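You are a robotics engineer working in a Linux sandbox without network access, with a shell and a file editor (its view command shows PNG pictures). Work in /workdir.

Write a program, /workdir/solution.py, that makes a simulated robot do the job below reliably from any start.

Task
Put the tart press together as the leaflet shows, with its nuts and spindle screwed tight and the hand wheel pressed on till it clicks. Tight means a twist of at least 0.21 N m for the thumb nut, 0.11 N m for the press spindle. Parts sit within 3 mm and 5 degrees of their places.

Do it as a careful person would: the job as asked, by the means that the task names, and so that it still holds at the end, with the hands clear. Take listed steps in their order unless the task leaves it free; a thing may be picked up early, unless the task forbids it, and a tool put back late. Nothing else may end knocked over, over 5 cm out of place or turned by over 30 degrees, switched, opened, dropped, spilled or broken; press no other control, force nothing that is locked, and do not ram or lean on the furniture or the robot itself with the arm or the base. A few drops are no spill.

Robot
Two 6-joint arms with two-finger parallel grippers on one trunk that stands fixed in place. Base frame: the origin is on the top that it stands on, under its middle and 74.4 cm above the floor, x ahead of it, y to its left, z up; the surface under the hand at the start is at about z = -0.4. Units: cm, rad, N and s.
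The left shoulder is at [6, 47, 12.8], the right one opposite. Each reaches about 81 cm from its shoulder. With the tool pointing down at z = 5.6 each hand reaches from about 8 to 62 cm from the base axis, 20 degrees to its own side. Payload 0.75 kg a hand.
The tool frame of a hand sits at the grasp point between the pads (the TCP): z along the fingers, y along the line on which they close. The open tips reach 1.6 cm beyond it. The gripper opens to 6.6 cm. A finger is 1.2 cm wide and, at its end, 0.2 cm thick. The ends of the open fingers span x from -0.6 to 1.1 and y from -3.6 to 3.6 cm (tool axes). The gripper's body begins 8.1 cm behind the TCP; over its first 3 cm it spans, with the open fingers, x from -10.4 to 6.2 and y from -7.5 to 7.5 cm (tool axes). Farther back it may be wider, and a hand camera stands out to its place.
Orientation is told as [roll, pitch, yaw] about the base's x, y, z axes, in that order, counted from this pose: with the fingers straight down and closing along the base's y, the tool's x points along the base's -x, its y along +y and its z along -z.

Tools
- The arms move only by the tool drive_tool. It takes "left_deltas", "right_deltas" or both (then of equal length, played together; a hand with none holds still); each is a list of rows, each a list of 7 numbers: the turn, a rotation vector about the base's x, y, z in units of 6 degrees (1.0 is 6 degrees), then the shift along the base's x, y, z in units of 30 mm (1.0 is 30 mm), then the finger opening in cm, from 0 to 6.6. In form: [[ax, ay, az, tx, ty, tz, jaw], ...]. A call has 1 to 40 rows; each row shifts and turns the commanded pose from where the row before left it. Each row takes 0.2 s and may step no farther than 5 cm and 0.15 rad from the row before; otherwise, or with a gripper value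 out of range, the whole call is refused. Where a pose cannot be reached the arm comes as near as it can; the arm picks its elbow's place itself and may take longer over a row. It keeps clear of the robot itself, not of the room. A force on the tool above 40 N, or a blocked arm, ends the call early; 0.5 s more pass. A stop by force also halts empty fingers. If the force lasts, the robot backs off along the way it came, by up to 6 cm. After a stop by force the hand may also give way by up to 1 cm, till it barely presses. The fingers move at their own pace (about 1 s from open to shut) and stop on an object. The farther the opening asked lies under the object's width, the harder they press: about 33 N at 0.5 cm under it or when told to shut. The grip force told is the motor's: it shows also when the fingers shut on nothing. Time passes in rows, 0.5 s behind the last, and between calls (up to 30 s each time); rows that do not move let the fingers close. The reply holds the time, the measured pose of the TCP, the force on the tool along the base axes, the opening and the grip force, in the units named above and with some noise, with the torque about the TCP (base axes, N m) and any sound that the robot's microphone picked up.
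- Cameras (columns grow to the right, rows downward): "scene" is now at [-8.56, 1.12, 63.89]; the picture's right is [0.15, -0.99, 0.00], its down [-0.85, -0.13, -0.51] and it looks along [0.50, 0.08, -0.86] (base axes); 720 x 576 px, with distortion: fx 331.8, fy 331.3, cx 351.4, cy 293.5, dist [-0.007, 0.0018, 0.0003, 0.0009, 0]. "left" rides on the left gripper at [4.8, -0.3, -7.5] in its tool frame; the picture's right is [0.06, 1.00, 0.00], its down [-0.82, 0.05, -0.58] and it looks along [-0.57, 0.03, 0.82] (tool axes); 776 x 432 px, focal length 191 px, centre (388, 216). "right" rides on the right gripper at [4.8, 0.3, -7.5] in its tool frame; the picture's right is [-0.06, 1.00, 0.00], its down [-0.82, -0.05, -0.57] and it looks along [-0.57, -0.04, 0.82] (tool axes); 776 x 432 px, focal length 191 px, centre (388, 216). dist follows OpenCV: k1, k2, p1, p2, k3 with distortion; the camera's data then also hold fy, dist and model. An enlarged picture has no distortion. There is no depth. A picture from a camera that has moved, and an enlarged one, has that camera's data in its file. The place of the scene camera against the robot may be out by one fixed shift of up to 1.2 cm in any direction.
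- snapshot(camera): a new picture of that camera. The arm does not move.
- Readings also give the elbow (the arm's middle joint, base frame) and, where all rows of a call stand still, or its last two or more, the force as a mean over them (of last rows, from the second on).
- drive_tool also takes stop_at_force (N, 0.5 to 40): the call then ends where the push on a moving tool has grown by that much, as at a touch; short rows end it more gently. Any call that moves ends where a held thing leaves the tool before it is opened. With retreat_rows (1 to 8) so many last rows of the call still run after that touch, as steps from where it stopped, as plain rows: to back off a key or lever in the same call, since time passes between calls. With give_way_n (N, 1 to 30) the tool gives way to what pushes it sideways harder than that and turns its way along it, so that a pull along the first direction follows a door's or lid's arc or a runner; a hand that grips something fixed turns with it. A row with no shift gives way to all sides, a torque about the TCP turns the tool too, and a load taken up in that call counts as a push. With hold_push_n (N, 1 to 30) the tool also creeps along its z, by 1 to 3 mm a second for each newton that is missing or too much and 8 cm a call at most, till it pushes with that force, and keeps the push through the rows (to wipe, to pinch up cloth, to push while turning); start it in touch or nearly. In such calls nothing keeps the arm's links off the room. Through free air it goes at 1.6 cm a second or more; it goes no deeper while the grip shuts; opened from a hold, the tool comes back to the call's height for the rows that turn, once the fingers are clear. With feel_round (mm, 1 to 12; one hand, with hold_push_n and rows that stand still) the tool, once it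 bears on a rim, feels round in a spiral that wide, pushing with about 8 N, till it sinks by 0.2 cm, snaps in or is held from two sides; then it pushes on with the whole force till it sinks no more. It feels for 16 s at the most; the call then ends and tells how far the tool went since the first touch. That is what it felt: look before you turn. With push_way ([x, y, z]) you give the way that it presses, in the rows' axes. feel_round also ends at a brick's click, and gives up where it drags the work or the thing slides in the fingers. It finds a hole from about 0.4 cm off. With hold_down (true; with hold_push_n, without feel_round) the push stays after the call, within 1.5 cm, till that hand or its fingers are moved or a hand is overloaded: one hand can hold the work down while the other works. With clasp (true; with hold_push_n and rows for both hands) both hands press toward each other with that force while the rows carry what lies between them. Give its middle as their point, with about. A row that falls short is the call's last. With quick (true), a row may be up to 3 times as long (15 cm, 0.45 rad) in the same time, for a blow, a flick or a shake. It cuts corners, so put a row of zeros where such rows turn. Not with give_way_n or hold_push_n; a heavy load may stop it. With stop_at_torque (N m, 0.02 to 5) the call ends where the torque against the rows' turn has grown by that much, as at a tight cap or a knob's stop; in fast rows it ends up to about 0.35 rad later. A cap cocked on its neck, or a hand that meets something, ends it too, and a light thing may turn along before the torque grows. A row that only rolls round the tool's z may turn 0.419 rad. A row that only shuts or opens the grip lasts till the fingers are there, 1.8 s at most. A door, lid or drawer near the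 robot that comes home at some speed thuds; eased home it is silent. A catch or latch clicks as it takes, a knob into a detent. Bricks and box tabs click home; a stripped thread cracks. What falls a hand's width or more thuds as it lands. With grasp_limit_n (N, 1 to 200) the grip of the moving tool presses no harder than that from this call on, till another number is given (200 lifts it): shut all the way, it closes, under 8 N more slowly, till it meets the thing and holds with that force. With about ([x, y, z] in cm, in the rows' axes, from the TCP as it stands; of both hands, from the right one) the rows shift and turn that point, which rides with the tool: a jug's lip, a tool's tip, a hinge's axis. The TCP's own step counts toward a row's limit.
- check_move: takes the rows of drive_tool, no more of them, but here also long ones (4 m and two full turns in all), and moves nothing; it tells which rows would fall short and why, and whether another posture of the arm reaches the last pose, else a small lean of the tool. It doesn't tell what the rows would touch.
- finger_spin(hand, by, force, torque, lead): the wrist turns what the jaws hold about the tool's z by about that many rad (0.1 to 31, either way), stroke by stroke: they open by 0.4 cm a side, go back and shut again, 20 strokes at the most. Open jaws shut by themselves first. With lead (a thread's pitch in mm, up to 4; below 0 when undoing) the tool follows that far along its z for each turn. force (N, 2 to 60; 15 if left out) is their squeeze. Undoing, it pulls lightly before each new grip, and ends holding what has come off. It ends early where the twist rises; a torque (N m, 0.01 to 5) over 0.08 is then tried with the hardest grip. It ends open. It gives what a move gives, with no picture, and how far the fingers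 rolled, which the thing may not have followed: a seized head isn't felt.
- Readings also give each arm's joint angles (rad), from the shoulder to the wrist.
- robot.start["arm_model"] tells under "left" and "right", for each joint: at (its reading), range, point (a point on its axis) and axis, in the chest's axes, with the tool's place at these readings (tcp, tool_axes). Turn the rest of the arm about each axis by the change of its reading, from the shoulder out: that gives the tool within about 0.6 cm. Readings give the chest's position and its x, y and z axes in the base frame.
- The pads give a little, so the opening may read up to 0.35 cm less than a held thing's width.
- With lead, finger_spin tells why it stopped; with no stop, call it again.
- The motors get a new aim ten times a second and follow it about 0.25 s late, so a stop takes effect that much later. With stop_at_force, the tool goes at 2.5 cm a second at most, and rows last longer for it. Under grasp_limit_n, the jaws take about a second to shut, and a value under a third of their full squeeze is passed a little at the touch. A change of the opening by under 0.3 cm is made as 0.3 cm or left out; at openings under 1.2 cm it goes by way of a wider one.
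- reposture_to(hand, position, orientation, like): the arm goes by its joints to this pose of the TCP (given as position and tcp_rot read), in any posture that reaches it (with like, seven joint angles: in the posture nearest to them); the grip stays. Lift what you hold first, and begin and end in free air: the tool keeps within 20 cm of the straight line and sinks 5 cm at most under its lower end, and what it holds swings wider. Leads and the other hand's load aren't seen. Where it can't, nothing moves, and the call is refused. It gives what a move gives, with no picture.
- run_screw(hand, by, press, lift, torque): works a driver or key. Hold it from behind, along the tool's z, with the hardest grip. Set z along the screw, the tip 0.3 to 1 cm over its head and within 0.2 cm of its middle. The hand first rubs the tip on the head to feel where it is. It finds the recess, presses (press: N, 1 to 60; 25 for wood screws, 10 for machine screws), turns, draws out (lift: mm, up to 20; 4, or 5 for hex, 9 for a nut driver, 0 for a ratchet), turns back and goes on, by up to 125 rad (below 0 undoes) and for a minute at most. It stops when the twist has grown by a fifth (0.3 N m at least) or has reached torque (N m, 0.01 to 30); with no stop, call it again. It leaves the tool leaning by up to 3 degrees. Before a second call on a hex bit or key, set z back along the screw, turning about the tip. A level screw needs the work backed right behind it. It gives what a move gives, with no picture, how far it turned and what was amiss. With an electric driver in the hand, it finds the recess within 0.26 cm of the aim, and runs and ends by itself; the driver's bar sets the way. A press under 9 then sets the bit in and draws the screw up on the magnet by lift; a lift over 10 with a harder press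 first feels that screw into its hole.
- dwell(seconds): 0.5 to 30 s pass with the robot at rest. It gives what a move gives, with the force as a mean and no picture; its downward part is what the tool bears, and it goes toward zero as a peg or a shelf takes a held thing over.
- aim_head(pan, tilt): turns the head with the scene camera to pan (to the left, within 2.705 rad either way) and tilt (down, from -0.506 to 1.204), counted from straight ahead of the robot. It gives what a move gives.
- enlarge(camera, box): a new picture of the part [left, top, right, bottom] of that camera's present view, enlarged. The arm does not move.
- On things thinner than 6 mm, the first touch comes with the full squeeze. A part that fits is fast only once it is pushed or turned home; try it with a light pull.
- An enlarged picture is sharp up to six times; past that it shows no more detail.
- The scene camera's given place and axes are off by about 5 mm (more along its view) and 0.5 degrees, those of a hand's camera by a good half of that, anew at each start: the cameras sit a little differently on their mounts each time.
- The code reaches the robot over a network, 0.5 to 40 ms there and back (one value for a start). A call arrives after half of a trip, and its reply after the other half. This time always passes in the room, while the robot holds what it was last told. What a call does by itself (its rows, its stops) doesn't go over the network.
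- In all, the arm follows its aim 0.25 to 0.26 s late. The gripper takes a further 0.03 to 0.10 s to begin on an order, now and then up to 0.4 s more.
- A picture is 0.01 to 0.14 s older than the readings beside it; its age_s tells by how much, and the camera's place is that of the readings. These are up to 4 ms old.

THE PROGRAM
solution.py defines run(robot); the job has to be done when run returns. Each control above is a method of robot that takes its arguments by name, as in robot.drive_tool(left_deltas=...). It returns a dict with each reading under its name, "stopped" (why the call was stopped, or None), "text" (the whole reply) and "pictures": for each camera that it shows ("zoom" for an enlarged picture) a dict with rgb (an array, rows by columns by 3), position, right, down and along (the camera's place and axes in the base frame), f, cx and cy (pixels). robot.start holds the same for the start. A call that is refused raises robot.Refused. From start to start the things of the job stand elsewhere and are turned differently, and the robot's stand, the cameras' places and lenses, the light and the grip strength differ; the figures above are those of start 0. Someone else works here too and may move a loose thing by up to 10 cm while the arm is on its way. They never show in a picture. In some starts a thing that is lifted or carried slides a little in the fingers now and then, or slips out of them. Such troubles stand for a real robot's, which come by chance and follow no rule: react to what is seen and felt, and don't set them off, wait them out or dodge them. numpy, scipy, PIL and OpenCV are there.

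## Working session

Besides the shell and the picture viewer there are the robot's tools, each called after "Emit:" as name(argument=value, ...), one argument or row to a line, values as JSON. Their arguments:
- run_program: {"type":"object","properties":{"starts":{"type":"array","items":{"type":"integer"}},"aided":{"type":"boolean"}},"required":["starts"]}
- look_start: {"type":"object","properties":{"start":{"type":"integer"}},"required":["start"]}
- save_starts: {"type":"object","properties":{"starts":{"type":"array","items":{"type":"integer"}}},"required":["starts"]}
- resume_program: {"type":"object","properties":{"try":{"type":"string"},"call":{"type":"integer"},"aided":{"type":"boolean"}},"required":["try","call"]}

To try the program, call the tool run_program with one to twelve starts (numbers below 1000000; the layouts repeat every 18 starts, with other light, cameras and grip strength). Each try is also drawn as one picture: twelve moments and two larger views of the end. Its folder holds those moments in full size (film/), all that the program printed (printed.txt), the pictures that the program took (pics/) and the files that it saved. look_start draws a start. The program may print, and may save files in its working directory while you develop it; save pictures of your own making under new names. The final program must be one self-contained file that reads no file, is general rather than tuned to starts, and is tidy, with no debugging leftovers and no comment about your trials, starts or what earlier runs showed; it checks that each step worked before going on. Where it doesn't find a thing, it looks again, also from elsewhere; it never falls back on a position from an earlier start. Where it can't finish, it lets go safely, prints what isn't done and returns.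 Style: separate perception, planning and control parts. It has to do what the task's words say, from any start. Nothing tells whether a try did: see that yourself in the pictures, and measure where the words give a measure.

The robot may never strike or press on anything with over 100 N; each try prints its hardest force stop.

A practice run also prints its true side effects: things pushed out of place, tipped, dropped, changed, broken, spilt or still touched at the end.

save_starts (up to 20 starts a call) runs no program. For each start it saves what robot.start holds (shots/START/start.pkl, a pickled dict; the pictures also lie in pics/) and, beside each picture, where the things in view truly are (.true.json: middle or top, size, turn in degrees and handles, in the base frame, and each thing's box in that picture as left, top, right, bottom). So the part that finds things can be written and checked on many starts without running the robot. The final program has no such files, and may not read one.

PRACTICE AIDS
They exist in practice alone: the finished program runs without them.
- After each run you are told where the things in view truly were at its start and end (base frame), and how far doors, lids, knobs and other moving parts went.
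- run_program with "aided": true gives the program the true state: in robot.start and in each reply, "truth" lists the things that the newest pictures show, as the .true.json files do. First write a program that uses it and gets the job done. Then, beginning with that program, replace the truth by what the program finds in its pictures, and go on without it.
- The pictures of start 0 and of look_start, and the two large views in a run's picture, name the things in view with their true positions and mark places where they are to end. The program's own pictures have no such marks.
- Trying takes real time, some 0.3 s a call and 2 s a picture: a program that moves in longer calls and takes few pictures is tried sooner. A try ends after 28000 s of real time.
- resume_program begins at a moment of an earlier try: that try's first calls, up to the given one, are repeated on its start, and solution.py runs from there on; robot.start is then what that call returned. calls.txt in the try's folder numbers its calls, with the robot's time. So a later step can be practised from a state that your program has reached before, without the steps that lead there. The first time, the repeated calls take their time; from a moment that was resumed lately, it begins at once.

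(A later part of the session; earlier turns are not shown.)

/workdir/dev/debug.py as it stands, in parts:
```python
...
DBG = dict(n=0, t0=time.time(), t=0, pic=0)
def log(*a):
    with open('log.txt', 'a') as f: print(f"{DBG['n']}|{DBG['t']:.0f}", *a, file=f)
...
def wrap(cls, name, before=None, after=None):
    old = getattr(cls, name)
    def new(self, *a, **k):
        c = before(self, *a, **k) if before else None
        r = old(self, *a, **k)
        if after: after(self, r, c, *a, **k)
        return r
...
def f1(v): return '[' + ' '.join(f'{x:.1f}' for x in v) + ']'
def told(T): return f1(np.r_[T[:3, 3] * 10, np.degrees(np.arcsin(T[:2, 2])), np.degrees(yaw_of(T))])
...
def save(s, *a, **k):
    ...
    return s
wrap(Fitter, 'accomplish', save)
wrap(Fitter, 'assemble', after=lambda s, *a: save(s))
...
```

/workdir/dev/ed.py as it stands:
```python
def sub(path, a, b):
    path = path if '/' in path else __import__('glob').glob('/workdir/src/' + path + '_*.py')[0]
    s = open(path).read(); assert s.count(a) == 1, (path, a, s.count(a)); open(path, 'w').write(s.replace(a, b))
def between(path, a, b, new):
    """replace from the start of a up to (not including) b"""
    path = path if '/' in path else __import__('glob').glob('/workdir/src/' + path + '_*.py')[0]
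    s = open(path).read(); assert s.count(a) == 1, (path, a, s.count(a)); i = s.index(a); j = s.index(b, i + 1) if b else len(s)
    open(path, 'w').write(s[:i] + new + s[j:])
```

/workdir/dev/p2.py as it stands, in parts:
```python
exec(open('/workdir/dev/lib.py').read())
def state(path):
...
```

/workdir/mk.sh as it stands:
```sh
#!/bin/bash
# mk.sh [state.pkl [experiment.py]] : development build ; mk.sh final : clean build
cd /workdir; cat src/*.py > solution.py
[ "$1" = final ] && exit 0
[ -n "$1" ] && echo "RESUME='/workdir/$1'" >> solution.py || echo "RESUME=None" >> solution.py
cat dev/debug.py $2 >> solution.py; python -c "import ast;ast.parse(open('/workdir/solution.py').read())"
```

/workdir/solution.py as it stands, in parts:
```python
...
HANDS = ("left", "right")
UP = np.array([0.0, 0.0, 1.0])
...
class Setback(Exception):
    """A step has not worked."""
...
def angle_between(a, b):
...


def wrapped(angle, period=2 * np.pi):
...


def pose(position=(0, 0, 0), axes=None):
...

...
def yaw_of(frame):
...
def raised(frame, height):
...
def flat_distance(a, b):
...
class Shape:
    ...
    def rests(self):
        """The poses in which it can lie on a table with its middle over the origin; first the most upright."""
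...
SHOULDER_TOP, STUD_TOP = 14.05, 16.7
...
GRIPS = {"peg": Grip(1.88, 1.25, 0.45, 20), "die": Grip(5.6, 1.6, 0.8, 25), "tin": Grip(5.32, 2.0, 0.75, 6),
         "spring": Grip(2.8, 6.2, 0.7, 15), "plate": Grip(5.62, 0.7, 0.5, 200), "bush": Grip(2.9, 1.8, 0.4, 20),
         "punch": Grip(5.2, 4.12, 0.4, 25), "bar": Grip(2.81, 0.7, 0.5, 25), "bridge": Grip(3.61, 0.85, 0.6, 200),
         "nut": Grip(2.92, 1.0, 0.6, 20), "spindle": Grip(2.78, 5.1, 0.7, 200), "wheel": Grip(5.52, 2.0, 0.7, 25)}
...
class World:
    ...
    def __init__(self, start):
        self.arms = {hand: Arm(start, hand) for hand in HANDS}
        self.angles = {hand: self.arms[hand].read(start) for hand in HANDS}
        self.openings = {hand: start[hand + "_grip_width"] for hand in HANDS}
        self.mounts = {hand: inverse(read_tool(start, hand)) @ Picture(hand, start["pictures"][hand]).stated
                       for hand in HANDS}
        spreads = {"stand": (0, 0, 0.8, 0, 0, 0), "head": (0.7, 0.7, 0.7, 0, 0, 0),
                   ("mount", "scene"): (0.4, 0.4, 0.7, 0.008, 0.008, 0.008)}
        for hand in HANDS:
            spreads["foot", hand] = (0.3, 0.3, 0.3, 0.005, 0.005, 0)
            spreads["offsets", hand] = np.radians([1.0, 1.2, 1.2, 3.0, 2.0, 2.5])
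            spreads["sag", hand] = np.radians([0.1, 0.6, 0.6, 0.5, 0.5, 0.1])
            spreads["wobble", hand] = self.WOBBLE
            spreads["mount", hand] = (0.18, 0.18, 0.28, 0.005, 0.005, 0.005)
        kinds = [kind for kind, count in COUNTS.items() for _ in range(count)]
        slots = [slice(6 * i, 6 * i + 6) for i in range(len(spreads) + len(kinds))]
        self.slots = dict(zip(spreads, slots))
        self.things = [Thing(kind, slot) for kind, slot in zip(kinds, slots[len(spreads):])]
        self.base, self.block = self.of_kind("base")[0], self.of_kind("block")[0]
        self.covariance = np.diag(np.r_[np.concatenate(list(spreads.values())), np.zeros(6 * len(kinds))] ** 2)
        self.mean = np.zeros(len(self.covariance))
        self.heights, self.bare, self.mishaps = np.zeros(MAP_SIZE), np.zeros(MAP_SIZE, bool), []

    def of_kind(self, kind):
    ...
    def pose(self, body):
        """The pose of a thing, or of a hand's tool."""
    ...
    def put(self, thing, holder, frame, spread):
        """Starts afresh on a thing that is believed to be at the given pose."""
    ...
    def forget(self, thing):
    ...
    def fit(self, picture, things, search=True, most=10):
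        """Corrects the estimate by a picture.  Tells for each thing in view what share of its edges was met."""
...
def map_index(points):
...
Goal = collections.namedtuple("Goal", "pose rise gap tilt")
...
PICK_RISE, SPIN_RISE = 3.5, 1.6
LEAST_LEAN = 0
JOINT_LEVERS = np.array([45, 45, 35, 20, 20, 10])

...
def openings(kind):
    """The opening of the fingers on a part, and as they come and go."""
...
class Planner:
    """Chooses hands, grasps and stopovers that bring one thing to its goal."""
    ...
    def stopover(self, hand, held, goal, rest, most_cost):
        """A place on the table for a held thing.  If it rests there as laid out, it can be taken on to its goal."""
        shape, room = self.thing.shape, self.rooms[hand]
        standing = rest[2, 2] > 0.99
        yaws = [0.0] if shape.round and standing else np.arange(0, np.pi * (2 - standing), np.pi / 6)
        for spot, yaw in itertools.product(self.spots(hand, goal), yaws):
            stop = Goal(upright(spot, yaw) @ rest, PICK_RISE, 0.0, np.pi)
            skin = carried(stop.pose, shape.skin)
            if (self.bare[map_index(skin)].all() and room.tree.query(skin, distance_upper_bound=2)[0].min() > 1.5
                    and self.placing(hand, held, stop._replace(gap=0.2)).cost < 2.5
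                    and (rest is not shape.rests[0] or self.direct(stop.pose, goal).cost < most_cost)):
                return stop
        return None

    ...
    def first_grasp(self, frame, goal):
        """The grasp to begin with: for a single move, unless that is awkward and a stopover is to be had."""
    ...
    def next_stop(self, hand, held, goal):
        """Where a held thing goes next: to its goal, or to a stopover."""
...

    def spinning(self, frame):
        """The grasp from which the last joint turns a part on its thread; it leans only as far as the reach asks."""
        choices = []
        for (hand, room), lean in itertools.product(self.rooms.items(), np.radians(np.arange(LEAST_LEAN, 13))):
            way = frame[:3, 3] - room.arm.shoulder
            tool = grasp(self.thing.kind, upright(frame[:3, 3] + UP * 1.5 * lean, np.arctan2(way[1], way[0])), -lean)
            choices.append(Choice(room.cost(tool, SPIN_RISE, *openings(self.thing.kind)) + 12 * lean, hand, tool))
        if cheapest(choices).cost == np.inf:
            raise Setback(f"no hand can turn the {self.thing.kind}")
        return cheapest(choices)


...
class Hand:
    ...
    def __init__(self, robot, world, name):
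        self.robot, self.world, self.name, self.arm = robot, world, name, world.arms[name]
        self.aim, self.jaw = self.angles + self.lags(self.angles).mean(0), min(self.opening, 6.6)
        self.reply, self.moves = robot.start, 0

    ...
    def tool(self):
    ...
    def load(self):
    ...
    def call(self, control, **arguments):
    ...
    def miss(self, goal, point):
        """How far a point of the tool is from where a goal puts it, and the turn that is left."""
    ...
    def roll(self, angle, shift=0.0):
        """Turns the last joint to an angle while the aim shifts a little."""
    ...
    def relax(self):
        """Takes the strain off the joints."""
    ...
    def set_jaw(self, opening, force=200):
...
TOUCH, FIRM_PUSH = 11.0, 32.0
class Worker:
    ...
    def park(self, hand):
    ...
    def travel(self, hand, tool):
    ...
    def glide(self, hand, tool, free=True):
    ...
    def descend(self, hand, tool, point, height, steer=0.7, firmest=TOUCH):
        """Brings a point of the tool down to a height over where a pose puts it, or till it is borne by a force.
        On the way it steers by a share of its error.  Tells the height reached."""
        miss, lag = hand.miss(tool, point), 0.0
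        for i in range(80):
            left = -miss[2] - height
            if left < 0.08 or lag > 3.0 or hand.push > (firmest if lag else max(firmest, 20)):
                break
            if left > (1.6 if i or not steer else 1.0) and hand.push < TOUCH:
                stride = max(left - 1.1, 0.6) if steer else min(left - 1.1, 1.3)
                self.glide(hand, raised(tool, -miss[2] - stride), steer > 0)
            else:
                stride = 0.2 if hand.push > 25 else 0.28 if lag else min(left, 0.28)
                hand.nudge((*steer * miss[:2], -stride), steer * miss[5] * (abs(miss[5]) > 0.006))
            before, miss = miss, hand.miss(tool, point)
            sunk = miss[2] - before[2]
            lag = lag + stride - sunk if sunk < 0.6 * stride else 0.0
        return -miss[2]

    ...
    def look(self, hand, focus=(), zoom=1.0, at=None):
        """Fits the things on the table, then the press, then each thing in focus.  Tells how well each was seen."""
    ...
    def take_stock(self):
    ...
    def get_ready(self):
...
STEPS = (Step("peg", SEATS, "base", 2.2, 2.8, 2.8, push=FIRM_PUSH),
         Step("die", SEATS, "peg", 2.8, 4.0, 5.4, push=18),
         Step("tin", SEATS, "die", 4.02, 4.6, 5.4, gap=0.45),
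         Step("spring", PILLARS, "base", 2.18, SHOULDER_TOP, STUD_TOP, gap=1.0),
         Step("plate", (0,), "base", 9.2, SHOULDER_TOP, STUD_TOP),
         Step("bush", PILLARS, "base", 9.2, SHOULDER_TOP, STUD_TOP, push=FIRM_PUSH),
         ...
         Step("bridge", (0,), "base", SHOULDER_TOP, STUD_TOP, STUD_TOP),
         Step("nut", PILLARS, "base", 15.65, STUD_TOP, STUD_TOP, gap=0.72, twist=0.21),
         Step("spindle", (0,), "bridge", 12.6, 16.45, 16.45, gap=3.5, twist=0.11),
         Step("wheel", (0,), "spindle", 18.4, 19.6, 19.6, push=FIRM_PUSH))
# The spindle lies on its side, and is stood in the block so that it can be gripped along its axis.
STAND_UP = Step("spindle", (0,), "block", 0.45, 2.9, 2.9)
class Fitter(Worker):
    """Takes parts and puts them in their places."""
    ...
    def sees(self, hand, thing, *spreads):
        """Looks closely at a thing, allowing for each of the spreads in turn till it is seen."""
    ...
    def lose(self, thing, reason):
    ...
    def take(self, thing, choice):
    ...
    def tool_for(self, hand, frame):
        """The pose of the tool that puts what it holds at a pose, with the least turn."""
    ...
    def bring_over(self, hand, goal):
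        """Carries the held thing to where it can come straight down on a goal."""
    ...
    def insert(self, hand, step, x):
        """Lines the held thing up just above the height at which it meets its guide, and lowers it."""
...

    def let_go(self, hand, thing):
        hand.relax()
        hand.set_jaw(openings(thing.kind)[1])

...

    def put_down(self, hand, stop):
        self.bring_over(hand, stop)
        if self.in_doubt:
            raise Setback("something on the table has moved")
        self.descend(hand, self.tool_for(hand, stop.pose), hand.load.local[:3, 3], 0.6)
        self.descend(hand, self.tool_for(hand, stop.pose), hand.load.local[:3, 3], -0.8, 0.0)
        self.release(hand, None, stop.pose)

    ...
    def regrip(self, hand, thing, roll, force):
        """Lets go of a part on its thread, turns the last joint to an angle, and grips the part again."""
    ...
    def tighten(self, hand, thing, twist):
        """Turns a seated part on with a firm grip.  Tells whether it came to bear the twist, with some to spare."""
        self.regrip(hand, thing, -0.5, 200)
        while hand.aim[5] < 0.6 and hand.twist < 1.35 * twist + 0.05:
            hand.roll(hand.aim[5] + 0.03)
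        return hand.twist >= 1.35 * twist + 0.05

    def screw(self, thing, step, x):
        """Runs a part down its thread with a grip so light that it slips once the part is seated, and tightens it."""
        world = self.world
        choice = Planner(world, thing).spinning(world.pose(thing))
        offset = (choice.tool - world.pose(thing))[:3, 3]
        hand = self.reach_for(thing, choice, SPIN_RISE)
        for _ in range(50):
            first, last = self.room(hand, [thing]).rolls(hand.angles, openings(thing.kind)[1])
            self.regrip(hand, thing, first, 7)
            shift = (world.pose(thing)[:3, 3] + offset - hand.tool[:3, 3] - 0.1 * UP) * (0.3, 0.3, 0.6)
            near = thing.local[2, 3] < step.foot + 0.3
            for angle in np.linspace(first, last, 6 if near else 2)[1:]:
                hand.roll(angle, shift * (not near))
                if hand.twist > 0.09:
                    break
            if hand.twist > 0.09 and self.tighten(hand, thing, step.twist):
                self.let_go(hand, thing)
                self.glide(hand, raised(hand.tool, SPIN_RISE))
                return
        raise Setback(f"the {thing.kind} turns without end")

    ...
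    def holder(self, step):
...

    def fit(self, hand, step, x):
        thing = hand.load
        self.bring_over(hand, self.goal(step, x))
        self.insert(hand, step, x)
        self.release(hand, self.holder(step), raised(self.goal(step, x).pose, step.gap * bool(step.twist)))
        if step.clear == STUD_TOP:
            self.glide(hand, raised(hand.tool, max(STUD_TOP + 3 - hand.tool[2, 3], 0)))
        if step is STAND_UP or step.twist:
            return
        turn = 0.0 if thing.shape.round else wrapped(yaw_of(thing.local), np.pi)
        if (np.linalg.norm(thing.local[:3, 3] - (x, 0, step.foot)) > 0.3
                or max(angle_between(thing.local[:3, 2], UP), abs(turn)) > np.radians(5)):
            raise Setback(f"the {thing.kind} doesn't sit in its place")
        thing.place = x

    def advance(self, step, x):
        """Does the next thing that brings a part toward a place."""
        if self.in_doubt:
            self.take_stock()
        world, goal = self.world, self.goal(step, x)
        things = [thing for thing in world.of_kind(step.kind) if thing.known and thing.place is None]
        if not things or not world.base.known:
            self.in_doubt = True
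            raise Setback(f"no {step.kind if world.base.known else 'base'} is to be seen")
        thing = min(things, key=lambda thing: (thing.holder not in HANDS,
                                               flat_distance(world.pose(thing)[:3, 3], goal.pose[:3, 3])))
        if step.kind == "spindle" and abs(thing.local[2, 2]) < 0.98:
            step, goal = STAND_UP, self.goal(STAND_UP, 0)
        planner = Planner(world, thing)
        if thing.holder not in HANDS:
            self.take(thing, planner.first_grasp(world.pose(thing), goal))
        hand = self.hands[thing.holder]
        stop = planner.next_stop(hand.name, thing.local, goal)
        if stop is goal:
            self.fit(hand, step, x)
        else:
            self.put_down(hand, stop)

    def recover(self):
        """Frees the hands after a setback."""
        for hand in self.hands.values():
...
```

View /tmp/m.png

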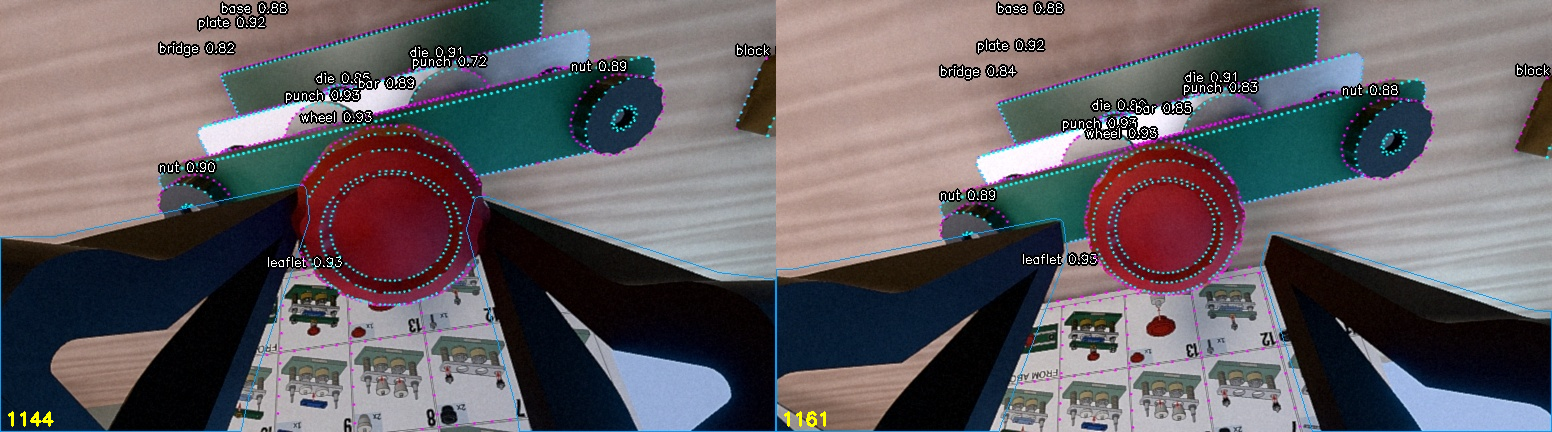

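```bash
cd /workdir
python - <<'E'
import sys,re; sys.path.insert(0,'/workdir/dev')
from ed import *
sub('h','LEAST_LEAN = 0\n',''); sub('h','np.arange(LEAST_LEAN, 13)','np.arange(13)')
sub('k','12.6, 16.45, 16.45, gap=3.5,','12.68, 16.45, 16.45, gap=1.09,')
sub('k','18.4, 19.6, 19.6','18.5, 19.7, 19.7')
sub('k','gap=0.72','gap=0.75')
sub('i','''        self.reply, self.moves = robot.start, 0''','''        self.reply, self.moves, self.clicks = robot.start, 0, 0''')
sub('i','''        for hand in HANDS:
            self.world.arm_moved''','''        self.clicks += any(word in str(self.reply.get("heard")) for word in ("click", "snap"))
        for hand in HANDS:
            self.world.arm_moved''')
sub('j','''        miss, lag = hand.miss(tool, point), 0.0''','''        miss, lag, clicks = hand.miss(tool, point), 0.0, hand.clicks''')
sub('j','''if left < 0.08 or lag > 3.0 or hand.push''','''if left < 0.08 or lag > 3.0 or hand.clicks > clicks or hand.push''')
between('k','''        while hand.aim[5] < 0.6''','''    def screw(''','''        for i in itertools.count():
            hand.roll(hand.aim[5] + (0.06 if i > 3 and hand.twist < 0.07 else 0.1 * twist))
            if hand.twist > 1.35 * twist + 0.05 or hand.aim[5] > 0.7:
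                return hand.aim[5] <= 0.7

''')
sub('k','def screw(self, thing, step, x):','def screw(self, thing, step):')
sub('k','self.regrip(hand, thing, first, 7)','self.regrip(hand, thing, first, 8)')
between('k','''            near = thing.local[2, 3]''','''        raise Setback(f"the {thing.kind} turns without''','''            near = thing.local[2, 3] < step.foot + 0.25
            seated = 0.09 if near else 0.15
            for angle in np.linspace(first, last, 5 if near else 2)[1:]:
                hand.roll(angle, shift * (not near))
                if hand.twist > seated:
                    break
            if hand.twist > seated and self.tighten(hand, thing, step.twist):
                hand.set_jaw(openings(thing.kind)[1])
                self.glide(hand, raised(hand.tool, SPIN_RISE))
                return
''')
between('k','''    def let_go(self''','''    def put_down(''','''    def withdraw(self, hand, thing):
        """Takes the hand off a thing, and looks where that rests."""
        hand.relax()
        hand.set_jaw(openings(thing.kind)[1])
        self.glide(hand, raised(hand.tool, PICK_RISE))
        near = (0.1, 0.1, 0.25, 0.03, 0.03, 0.02) if thing.holder else (0.2, 0.2, 0.01, 0.003, 0.003, 0.04)
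        if not self.sees(hand, thing, near, 4 * np.array(near)):
            self.lose(thing, "isn't where it was put")

    def release(self, hand, holder, frame):
        thing = hand.load
        self.world.put(thing, holder, self.tool_for(hand, frame) @ thing.local, np.zeros(6))
        self.withdraw(hand, thing)

    def press(self, thing, choice):
        """Presses a push fit home with the fingertips."""
        hand, grip = self.hands[choice.hand], GRIPS[thing.kind]
        top = thing.shape.height - grip.height + grip.depth
        hand.jaw = 1.0 if thing.kind == "peg" else 2.2
        self.travel(hand, raised(choice.tool, PICK_RISE))
        self.look(hand)
        self.descend(hand, choice.tool, UP, top + 0.2)
        self.descend(hand, choice.tool, UP, top - 1.5, 0.0, FIRM_PUSH + 2)
        self.glide(hand, raised(hand.tool, 1.0), free=False)
        self.withdraw(hand, thing)

''')
between('k','''    def fit(self, hand, step, x):''',None,'''    def fit(self, hand, step, x):
        self.bring_over(hand, self.goal(step, x))
        self.insert(hand, step, x)
        self.release(hand, self.holder(step), raised(self.goal(step, x).pose, step.gap * bool(step.twist)))
        if step.clear == STUD_TOP:
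            self.glide(hand, raised(hand.tool, max(STUD_TOP + 3 - hand.tool[2, 3], 0)))

    def finish(self, thing, step, x):
        """Screws or presses home a part that is on its guide, and checks that it sits in its place."""
        def unclicked():
            return step.kind == "wheel" and not any(hand.clicks for hand in self.hands.values())

        if step.twist:
            self.screw(thing, step)
        elif step.push == FIRM_PUSH and (thing.local[2, 3] > step.foot + 0.15 or unclicked()):
            self.press(thing, Planner(self.world, thing).first_grasp(self.world.pose(thing), self.goal(step, x)))
        turn = 0.0 if thing.shape.round else wrapped(yaw_of(thing.local), np.pi)
        if (np.linalg.norm(thing.local[:3, 3] - (x, 0, step.foot)) < 0.3 and not unclicked()
                and max(angle_between(thing.local[:3, 2], UP), abs(turn)) < np.radians(5)):
            thing.place = x

    def part_for(self, step, x):
        """The part that is in hand, or else the free one nearest to a place."""
        if self.in_doubt:
            self.take_stock()
        world, place = self.world, self.goal(step, x).pose[:3, 3]
        things = [thing for thing in world.of_kind(step.kind) if thing.known and thing.place is None]
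        if not things or not world.base.known:
            self.in_doubt = True
            raise Setback(f"no {step.kind if world.base.known else 'base'} is to be seen")
        return min(things, key=lambda thing: (thing.holder not in HANDS, flat_distance(world.pose(thing)[:3, 3], place)))

    def move(self, thing, step, x):
        """Takes a part to its place, or to a stop on the way there."""
        if step.kind == "spindle" and abs(thing.local[2, 2]) < 0.87:
            step = STAND_UP
        planner, goal = Planner(self.world, thing), self.goal(step, x)
        if thing.holder not in HANDS:
            self.take(thing, planner.first_grasp(self.world.pose(thing), goal))
        hand = self.hands[thing.holder]
        stop = planner.next_stop(hand.name, thing.local, goal)
        if stop is goal:
            self.fit(hand, step, x)
        else:
            thing.stopovers += 1
            self.put_down(hand, stop)

    def advance(self, step, x):
        """Does the next thing that brings a part toward a place."""
        def on_guide():
            return (thing.holder is self.world.base and flat_distance(thing.local[:3, 3], (x, 0)) < 0.3
                    and thing.local[2, 3] < step.entry + 0.1 and thing.local[2, 2] > 0.985)

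        thing = self.part_for(step, x)
        if not on_guide() or not (step.twist or step.push == FIRM_PUSH):
            self.move(thing, step, x)
        if on_guide():
            self.finish(thing, step, x)
        if thing.holder is self.world.base and thing.place is None:
            raise Setback(f"the {thing.kind} doesn't sit in its place")

    def recover(self):
        """Frees the hands after a setback."""
        for hand in self.hands.values():
            if hand.load:
                hand.call("dwell", seconds=1.5)
                if hand.opening < 0.5 * GRIPS[hand.load.kind].width:
                    self.world.forget(hand.load)
                    self.in_doubt = True
            if not hand.load and hand.jaw == 0:
                hand.relax()
                hand.set_jaw(min(hand.opening + 1.3, 6.6))
            if hand.tool[2, 3] < STUD_TOP + 5:
                self.glide(hand, raised(hand.tool, 2.0))

    def is_done(self, step, x):
        return any(thing.place == x for thing in self.world.of_kind(step.kind))

    def accomplish(self, step, x):
        self.world.mishaps.clear()
        for hand in self.hands.values():
            hand.clicks = 0
        for _ in range(14):
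            if self.is_done(step, x):
                return
            try:
                self.advance(step, x)
            except (Setback, self.robot.Refused) as setback:
                print(f"Setback: {setback}.")
                self.world.mishaps.append(self.last_goal)
                with contextlib.suppress(Setback, self.robot.Refused):
                    self.recover()

    def assemble(self):
        for step in STEPS:
            for x in step.places:
                self.accomplish(step, x)
                if not self.is_done(step, x):
                    return

    def stand_back(self):
        """Puts down whatever is still held and takes the hands clear."""
        for hand in sorted(self.hands.values(), key=lambda hand: not hand.load) * 2:
            with contextlib.suppress(Setback, self.robot.Refused):
                if hand.load:
                    self.put_down(hand, Planner(self.world, hand.load).any_stop(hand.name))
                self.park(hand)


def run(robot):
    fitter = Fitter(robot)
    fitter.get_ready()
    fitter.assemble()
    fitter.stand_back()
    undone = [step.kind for step in STEPS for x in step.places if not fitter.is_done(step, x)]
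    print("Not fitted: " + ", ".join(undone) + "." if undone else "The press is put together.")
''')
sub('h','''            if (self.bare[map_index(skin)].all()''','''            if (self.bare[map_index(skin)].all()''')
sub('h','''(rest is not shape.rests[0] or self.direct''','''(rest is not shape.rests[0] or not most_cost or self.direct''')
sub('h','''    def spinning(self''','''    def any_stop(self, hand):
        """Some place on the table near the hand for what it holds."""
        near = Goal(pose(self.rooms[hand].arm.shoulder), 0, 0, 0)
        for rest in self.thing.shape.rests:
            stop = self.stopover(hand, self.thing.local, near, rest, None)
            if stop:
                return stop
        raise Setback(f"there is no place for the {self.thing.kind}")

    def spinning(self''')
sub('/workdir/dev/debug.py',"wrap(Fitter, 'accomplish', save)","""wrap(Fitter, 'accomplish', lambda s, st, x: s.is_done(st, x) or save(s, st, x))
wrap(Fitter, 'recover', after=lambda s, *a: save(s, 'recovered'))
wrap(Fitter, 'tighten', lambda s, *a: DBG['n'], lambda s, r, c, h, t, *a: log('tighten', r, DBG['n'] - c, h.twist, told(t.local), f'lean {np.degrees(angle_between(-h.tool[:3, 2], UP)):.0f}', f1(h.angles)))
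wrap(Fitter, 'press', after=lambda s, r, c, t, *a: log('pressed', told(t.local)))
def print(*a, **k):
    if k or not str(a[0]).startswith('Setback'): __import__('builtins').print(*a, **k)""")
E
./mk.sh; python -m pyflakes solution.py 2>/dev/null | head
```

```text
(no output)
```

Emit:
run_program(
  starts=[26,29,24,19],
)

```text
start 26: the program ran to its end; ended at 1725 s after 1380 calls; force stops 0; side effects: none; picture: runs/030_start26/film.png
truly, at the start (base frame, cm): tart press base middle [39.3, 7.9, 8.0], turned -172.0 degrees; centring peg middle [38.9, 19.6, 0.6], turned 41.0 degrees; cup die middle [30.9, -23.2, 1.0], turned -34.0 degrees; fluted tart tin middle [34.4, -7.2, 0.7], turned -103.0 degrees; pillar spring middle [18.7, -14.0, 3.2], turned 120.0 degrees; guide bush middle [45.7, 23.1, 0.8], turned 152.0 degrees; shell punch middle [40.8, -21.9, 2.4], turned -177.0 degrees; centring peg middle [23.4, -12.4, 0.6], turned -75.0 degrees; cup die middle [44.3, -6.3, 1.0], turned -96.0 degrees; fluted tart tin middle [28.8, -37.6, 0.7], turned -57.0 degrees; pillar spring middle [10.0, -16.2, 3.2], turned -114.0 degrees; guide bush middle [18.7, -1.7, 0.8], turned 11.0 degrees; shell punch middle [19.1, -34.4, 2.4], turned -111.0 degrees; punch plate middle [24.7, 34.1, 0.3], turned -86.0 degrees; pressure bar middle [10.7, 15.6, 0.3], turned -52.0 degrees; press bridge middle [34.4, 39.7, 0.9], turned -96.0 degrees
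truly, at the end (base frame, cm): tart press base middle [39.4, 7.9, 8.0], turned -172.0 degrees; pillar spring middle [29.9, 6.5, 5.4], turned 129.0 degrees; guide bush middle [49.0, 9.3, 10.0], turned 98.0 degrees; shell punch middle [35.7, 7.5, 9.3], turned -105.0 degrees; fluted tart tin middle [43.2, 8.4, 4.7], turned 35.0 degrees; guide bush middle [29.8, 6.5, 10.0], turned 24.0 degrees; shell punch middle [43.1, 8.4, 9.3], turned -41.0 degrees; punch plate middle [39.4, 7.9, 9.5], turned 8.0 degrees; press bridge middle [39.3, 7.9, 14.9], turned 8.0 degrees; thumb nut middle [29.8, 6.5, 16.1], turned -165.0 degrees; thumb nut middle [49.0, 9.3, 16.7], turned 100.0 degrees; press spindle middle [58.5, 39.5, 0.9], turned -129.0 degrees; hand wheel middle [46.6, -31.5, 1.0], turned 88.0 degrees
Not fitted: nut, spindle, wheel.

start 29: the program ran to its end; ended at 1589 s after 1246 calls; force stops 0; side effects: none; picture: runs/030_start29/film.png
truly, at the start (base frame, cm): tart press base middle [38.6, 2.4, 8.0], turned -95.0 degrees; centring peg middle [45.6, 34.3, 0.6], turned -10.0 degrees; cup die middle [14.5, -24.3, 1.0], turned -73.0 degrees; fluted tart tin middle [24.2, -29.7, 0.7], turned 126.0 degrees; pillar spring middle [38.2, -39.9, 3.2], turned 135.0 degrees; guide bush middle [35.0, -14.3, 0.8], turned -4.0 degrees; shell punch middle [47.1, -18.3, 2.4], turned 56.0 degrees; centring peg middle [26.1, -9.7, 0.6], turned -166.0 degrees; cup die middle [9.9, -11.5, 1.0], turned 51.0 degrees; fluted tart tin middle [24.0, 3.2, 0.7], turned 160.0 degrees; pillar spring middle [30.9, -21.4, 3.2], turned 65.0 degrees; guide bush middle [25.5, 10.7, 0.8], turned 67.0 degrees; shell punch middle [35.3, -30.1, 2.4], turned -87.0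 degrees; punch plate middle [12.4, 24.4, 0.3], turned -139.0 degrees; pressure bar middle [50.8, 17.3, 0.3], turned 108.0 degrees; press bridge middle [37.5, 31.1, 0.9], turned -95.0 degrees
truly, at the end (base frame, cm): tart press base middle [38.7, 2.4, 8.0], turned -95.0 degrees; centring peg middle [39.0, 6.1, 2.8], turned -108.0 degrees; cup die middle [39.0, 6.1, 3.8], turned 8.0 degrees; fluted tart tin middle [39.0, 6.1, 4.7], turned 155.0 degrees; pillar spring middle [39.4, 12.0, 5.4], turned -111.0 degrees; guide bush middle [37.9, -7.2, 10.2], turned -55.0 degrees; shell punch middle [38.3, -1.2, 9.3], turned 84.0 degrees; cup die middle [38.4, -1.2, 3.8], turned 99.0 degrees; fluted tart tin middle [38.3, -1.2, 4.7], turned -161.0 degrees; pillar spring middle [38.0, -7.2, 5.4], turned 89.0 degrees; guide bush middle [39.4, 12.1, 10.3], turned -38.0 degrees; shell punch middle [38.9, 6.2, 9.3], turned -22.0 degrees; punch plate middle [38.6, 2.4, 9.5], turned 85.0 degrees; pressure bar middle [38.6, 2.5, 11.7], turned 86.0 degrees; press bridge middle [38.6, 2.5, 14.9], turned 85.0 degrees; thumb nut middle [37.9, -7.3, 16.1], turned -159.0 degrees
Not fitted: spindle, wheel.

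start 24: the simulator could not run this start; take another

start 19: the program ran to its end; ended at 834 s after 703 calls; force stops 0; side effects: none; picture: runs/030_start19/film.png
truly, at the start (base frame, cm): tart press base middle [36.1, 3.9, 8.2], turned -90.0 degrees; centring peg middle [12.5, 20.2, 0.7], turned 163.0 degrees; cup die middle [24.3, 2.7, 1.1], turned 35.0 degrees; fluted tart tin middle [43.1, -24.2, 0.9], turned -92.0 degrees; pillar spring middle [35.4, -40.9, 3.3], turned 13.0 degrees; guide bush middle [25.8, -5.5, 0.9], turned -164.0 degrees; shell punch middle [40.6, -16.3, 2.6], turned 92.0 degrees; centring peg middle [34.1, -11.9, 0.7], turned -98.0 degrees; cup die middle [8.5, -14.7, 1.1], turned -36.0 degrees; fluted tart tin middle [22.5, -30.0, 0.9], turned -3.0 degrees; pillar spring middle [15.7, -34.6, 3.3], turned -153.0 degrees; guide bush middle [10.9, -2.8, 0.9], turned -75.0 degrees; shell punch middle [55.0, -29.4, 2.6], turned -62.0 degrees; punch plate middle [21.8, 38.2, 0.4], turned -87.0 degrees; pressure bar middle [41.2, 23.6, 0.4], turned 165.0 degrees; press bridge middle [30.3, 37.4, 1.0], turned -82.0 degrees
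truly, at the end (base frame, cm): tart press base middle [36.1, 3.9, 8.2], turned -90.0 degrees; centring peg middle [36.1, 7.6, 2.9], turned -176.0 degrees; cup die middle [36.1, 0.1, 3.9], turned 153.0 degrees; fluted tart tin middle [7.9, 12.2, 0.9], turned -102.0 degrees; pillar spring middle [35.4, -40.9, 3.3], turned 13.0 degrees; guide bush middle [25.8, -5.5, 0.9], turned -164.0 degrees; shell punch middle [40.6, -16.3, 2.6], turned 92.0 degrees; centring peg middle [36.1, 0.2, 2.9], turned 95.0 degrees; cup die middle [36.1, 7.7, 3.9], turned -161.0 degrees; fluted tart tin middle [22.5, -30.0, 0.9], turned -3.0 degrees; pillar spring middle [15.7, -34.6, 3.3], turned -153.0 degrees; guide bush middle [10.9, -2.8, 0.9], turned -75.0 degrees; shell punch middle [55.0, -29.4, 2.6], turned -62.0 degrees; punch plate middle [21.8, 38.2, 0.4], turned -87.0 degrees; pressure bar middle [41.2, 23.6, 0.4], turned 165.0 degrees; press bridge middle [30.3, 37.4, 1.0], turned -82.0 degrees
Not fitted: tin, tin, spring, spring, plate, bush, bush, punch, punch, bar, bridge, nut, nut, spindle, wheel.
```

```bash
cd /workdir; ls; wc -l src/*.py; ls runs | tail -8
```

```text
bak
dev
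mk.sh
mont.py
ov.sh
pics
runs
shots
solution.py
src
start0
   114 src/a_head.py
   223 src/b_shapes.py
   106 src/c_parts.py
    92 src/d_arm.py
   144 src/e_picture.py
   278 src/f_world.py
   238 src/g_detect.py
   340 src/h_plan.py
   140 src/i_control.py
   186 src/j_work.py
   334 src/k_task.py
  2195 total
025_start5
026_start9
027_start4
028_start9
029_start4
030_start19
030_start26
030_start29
```

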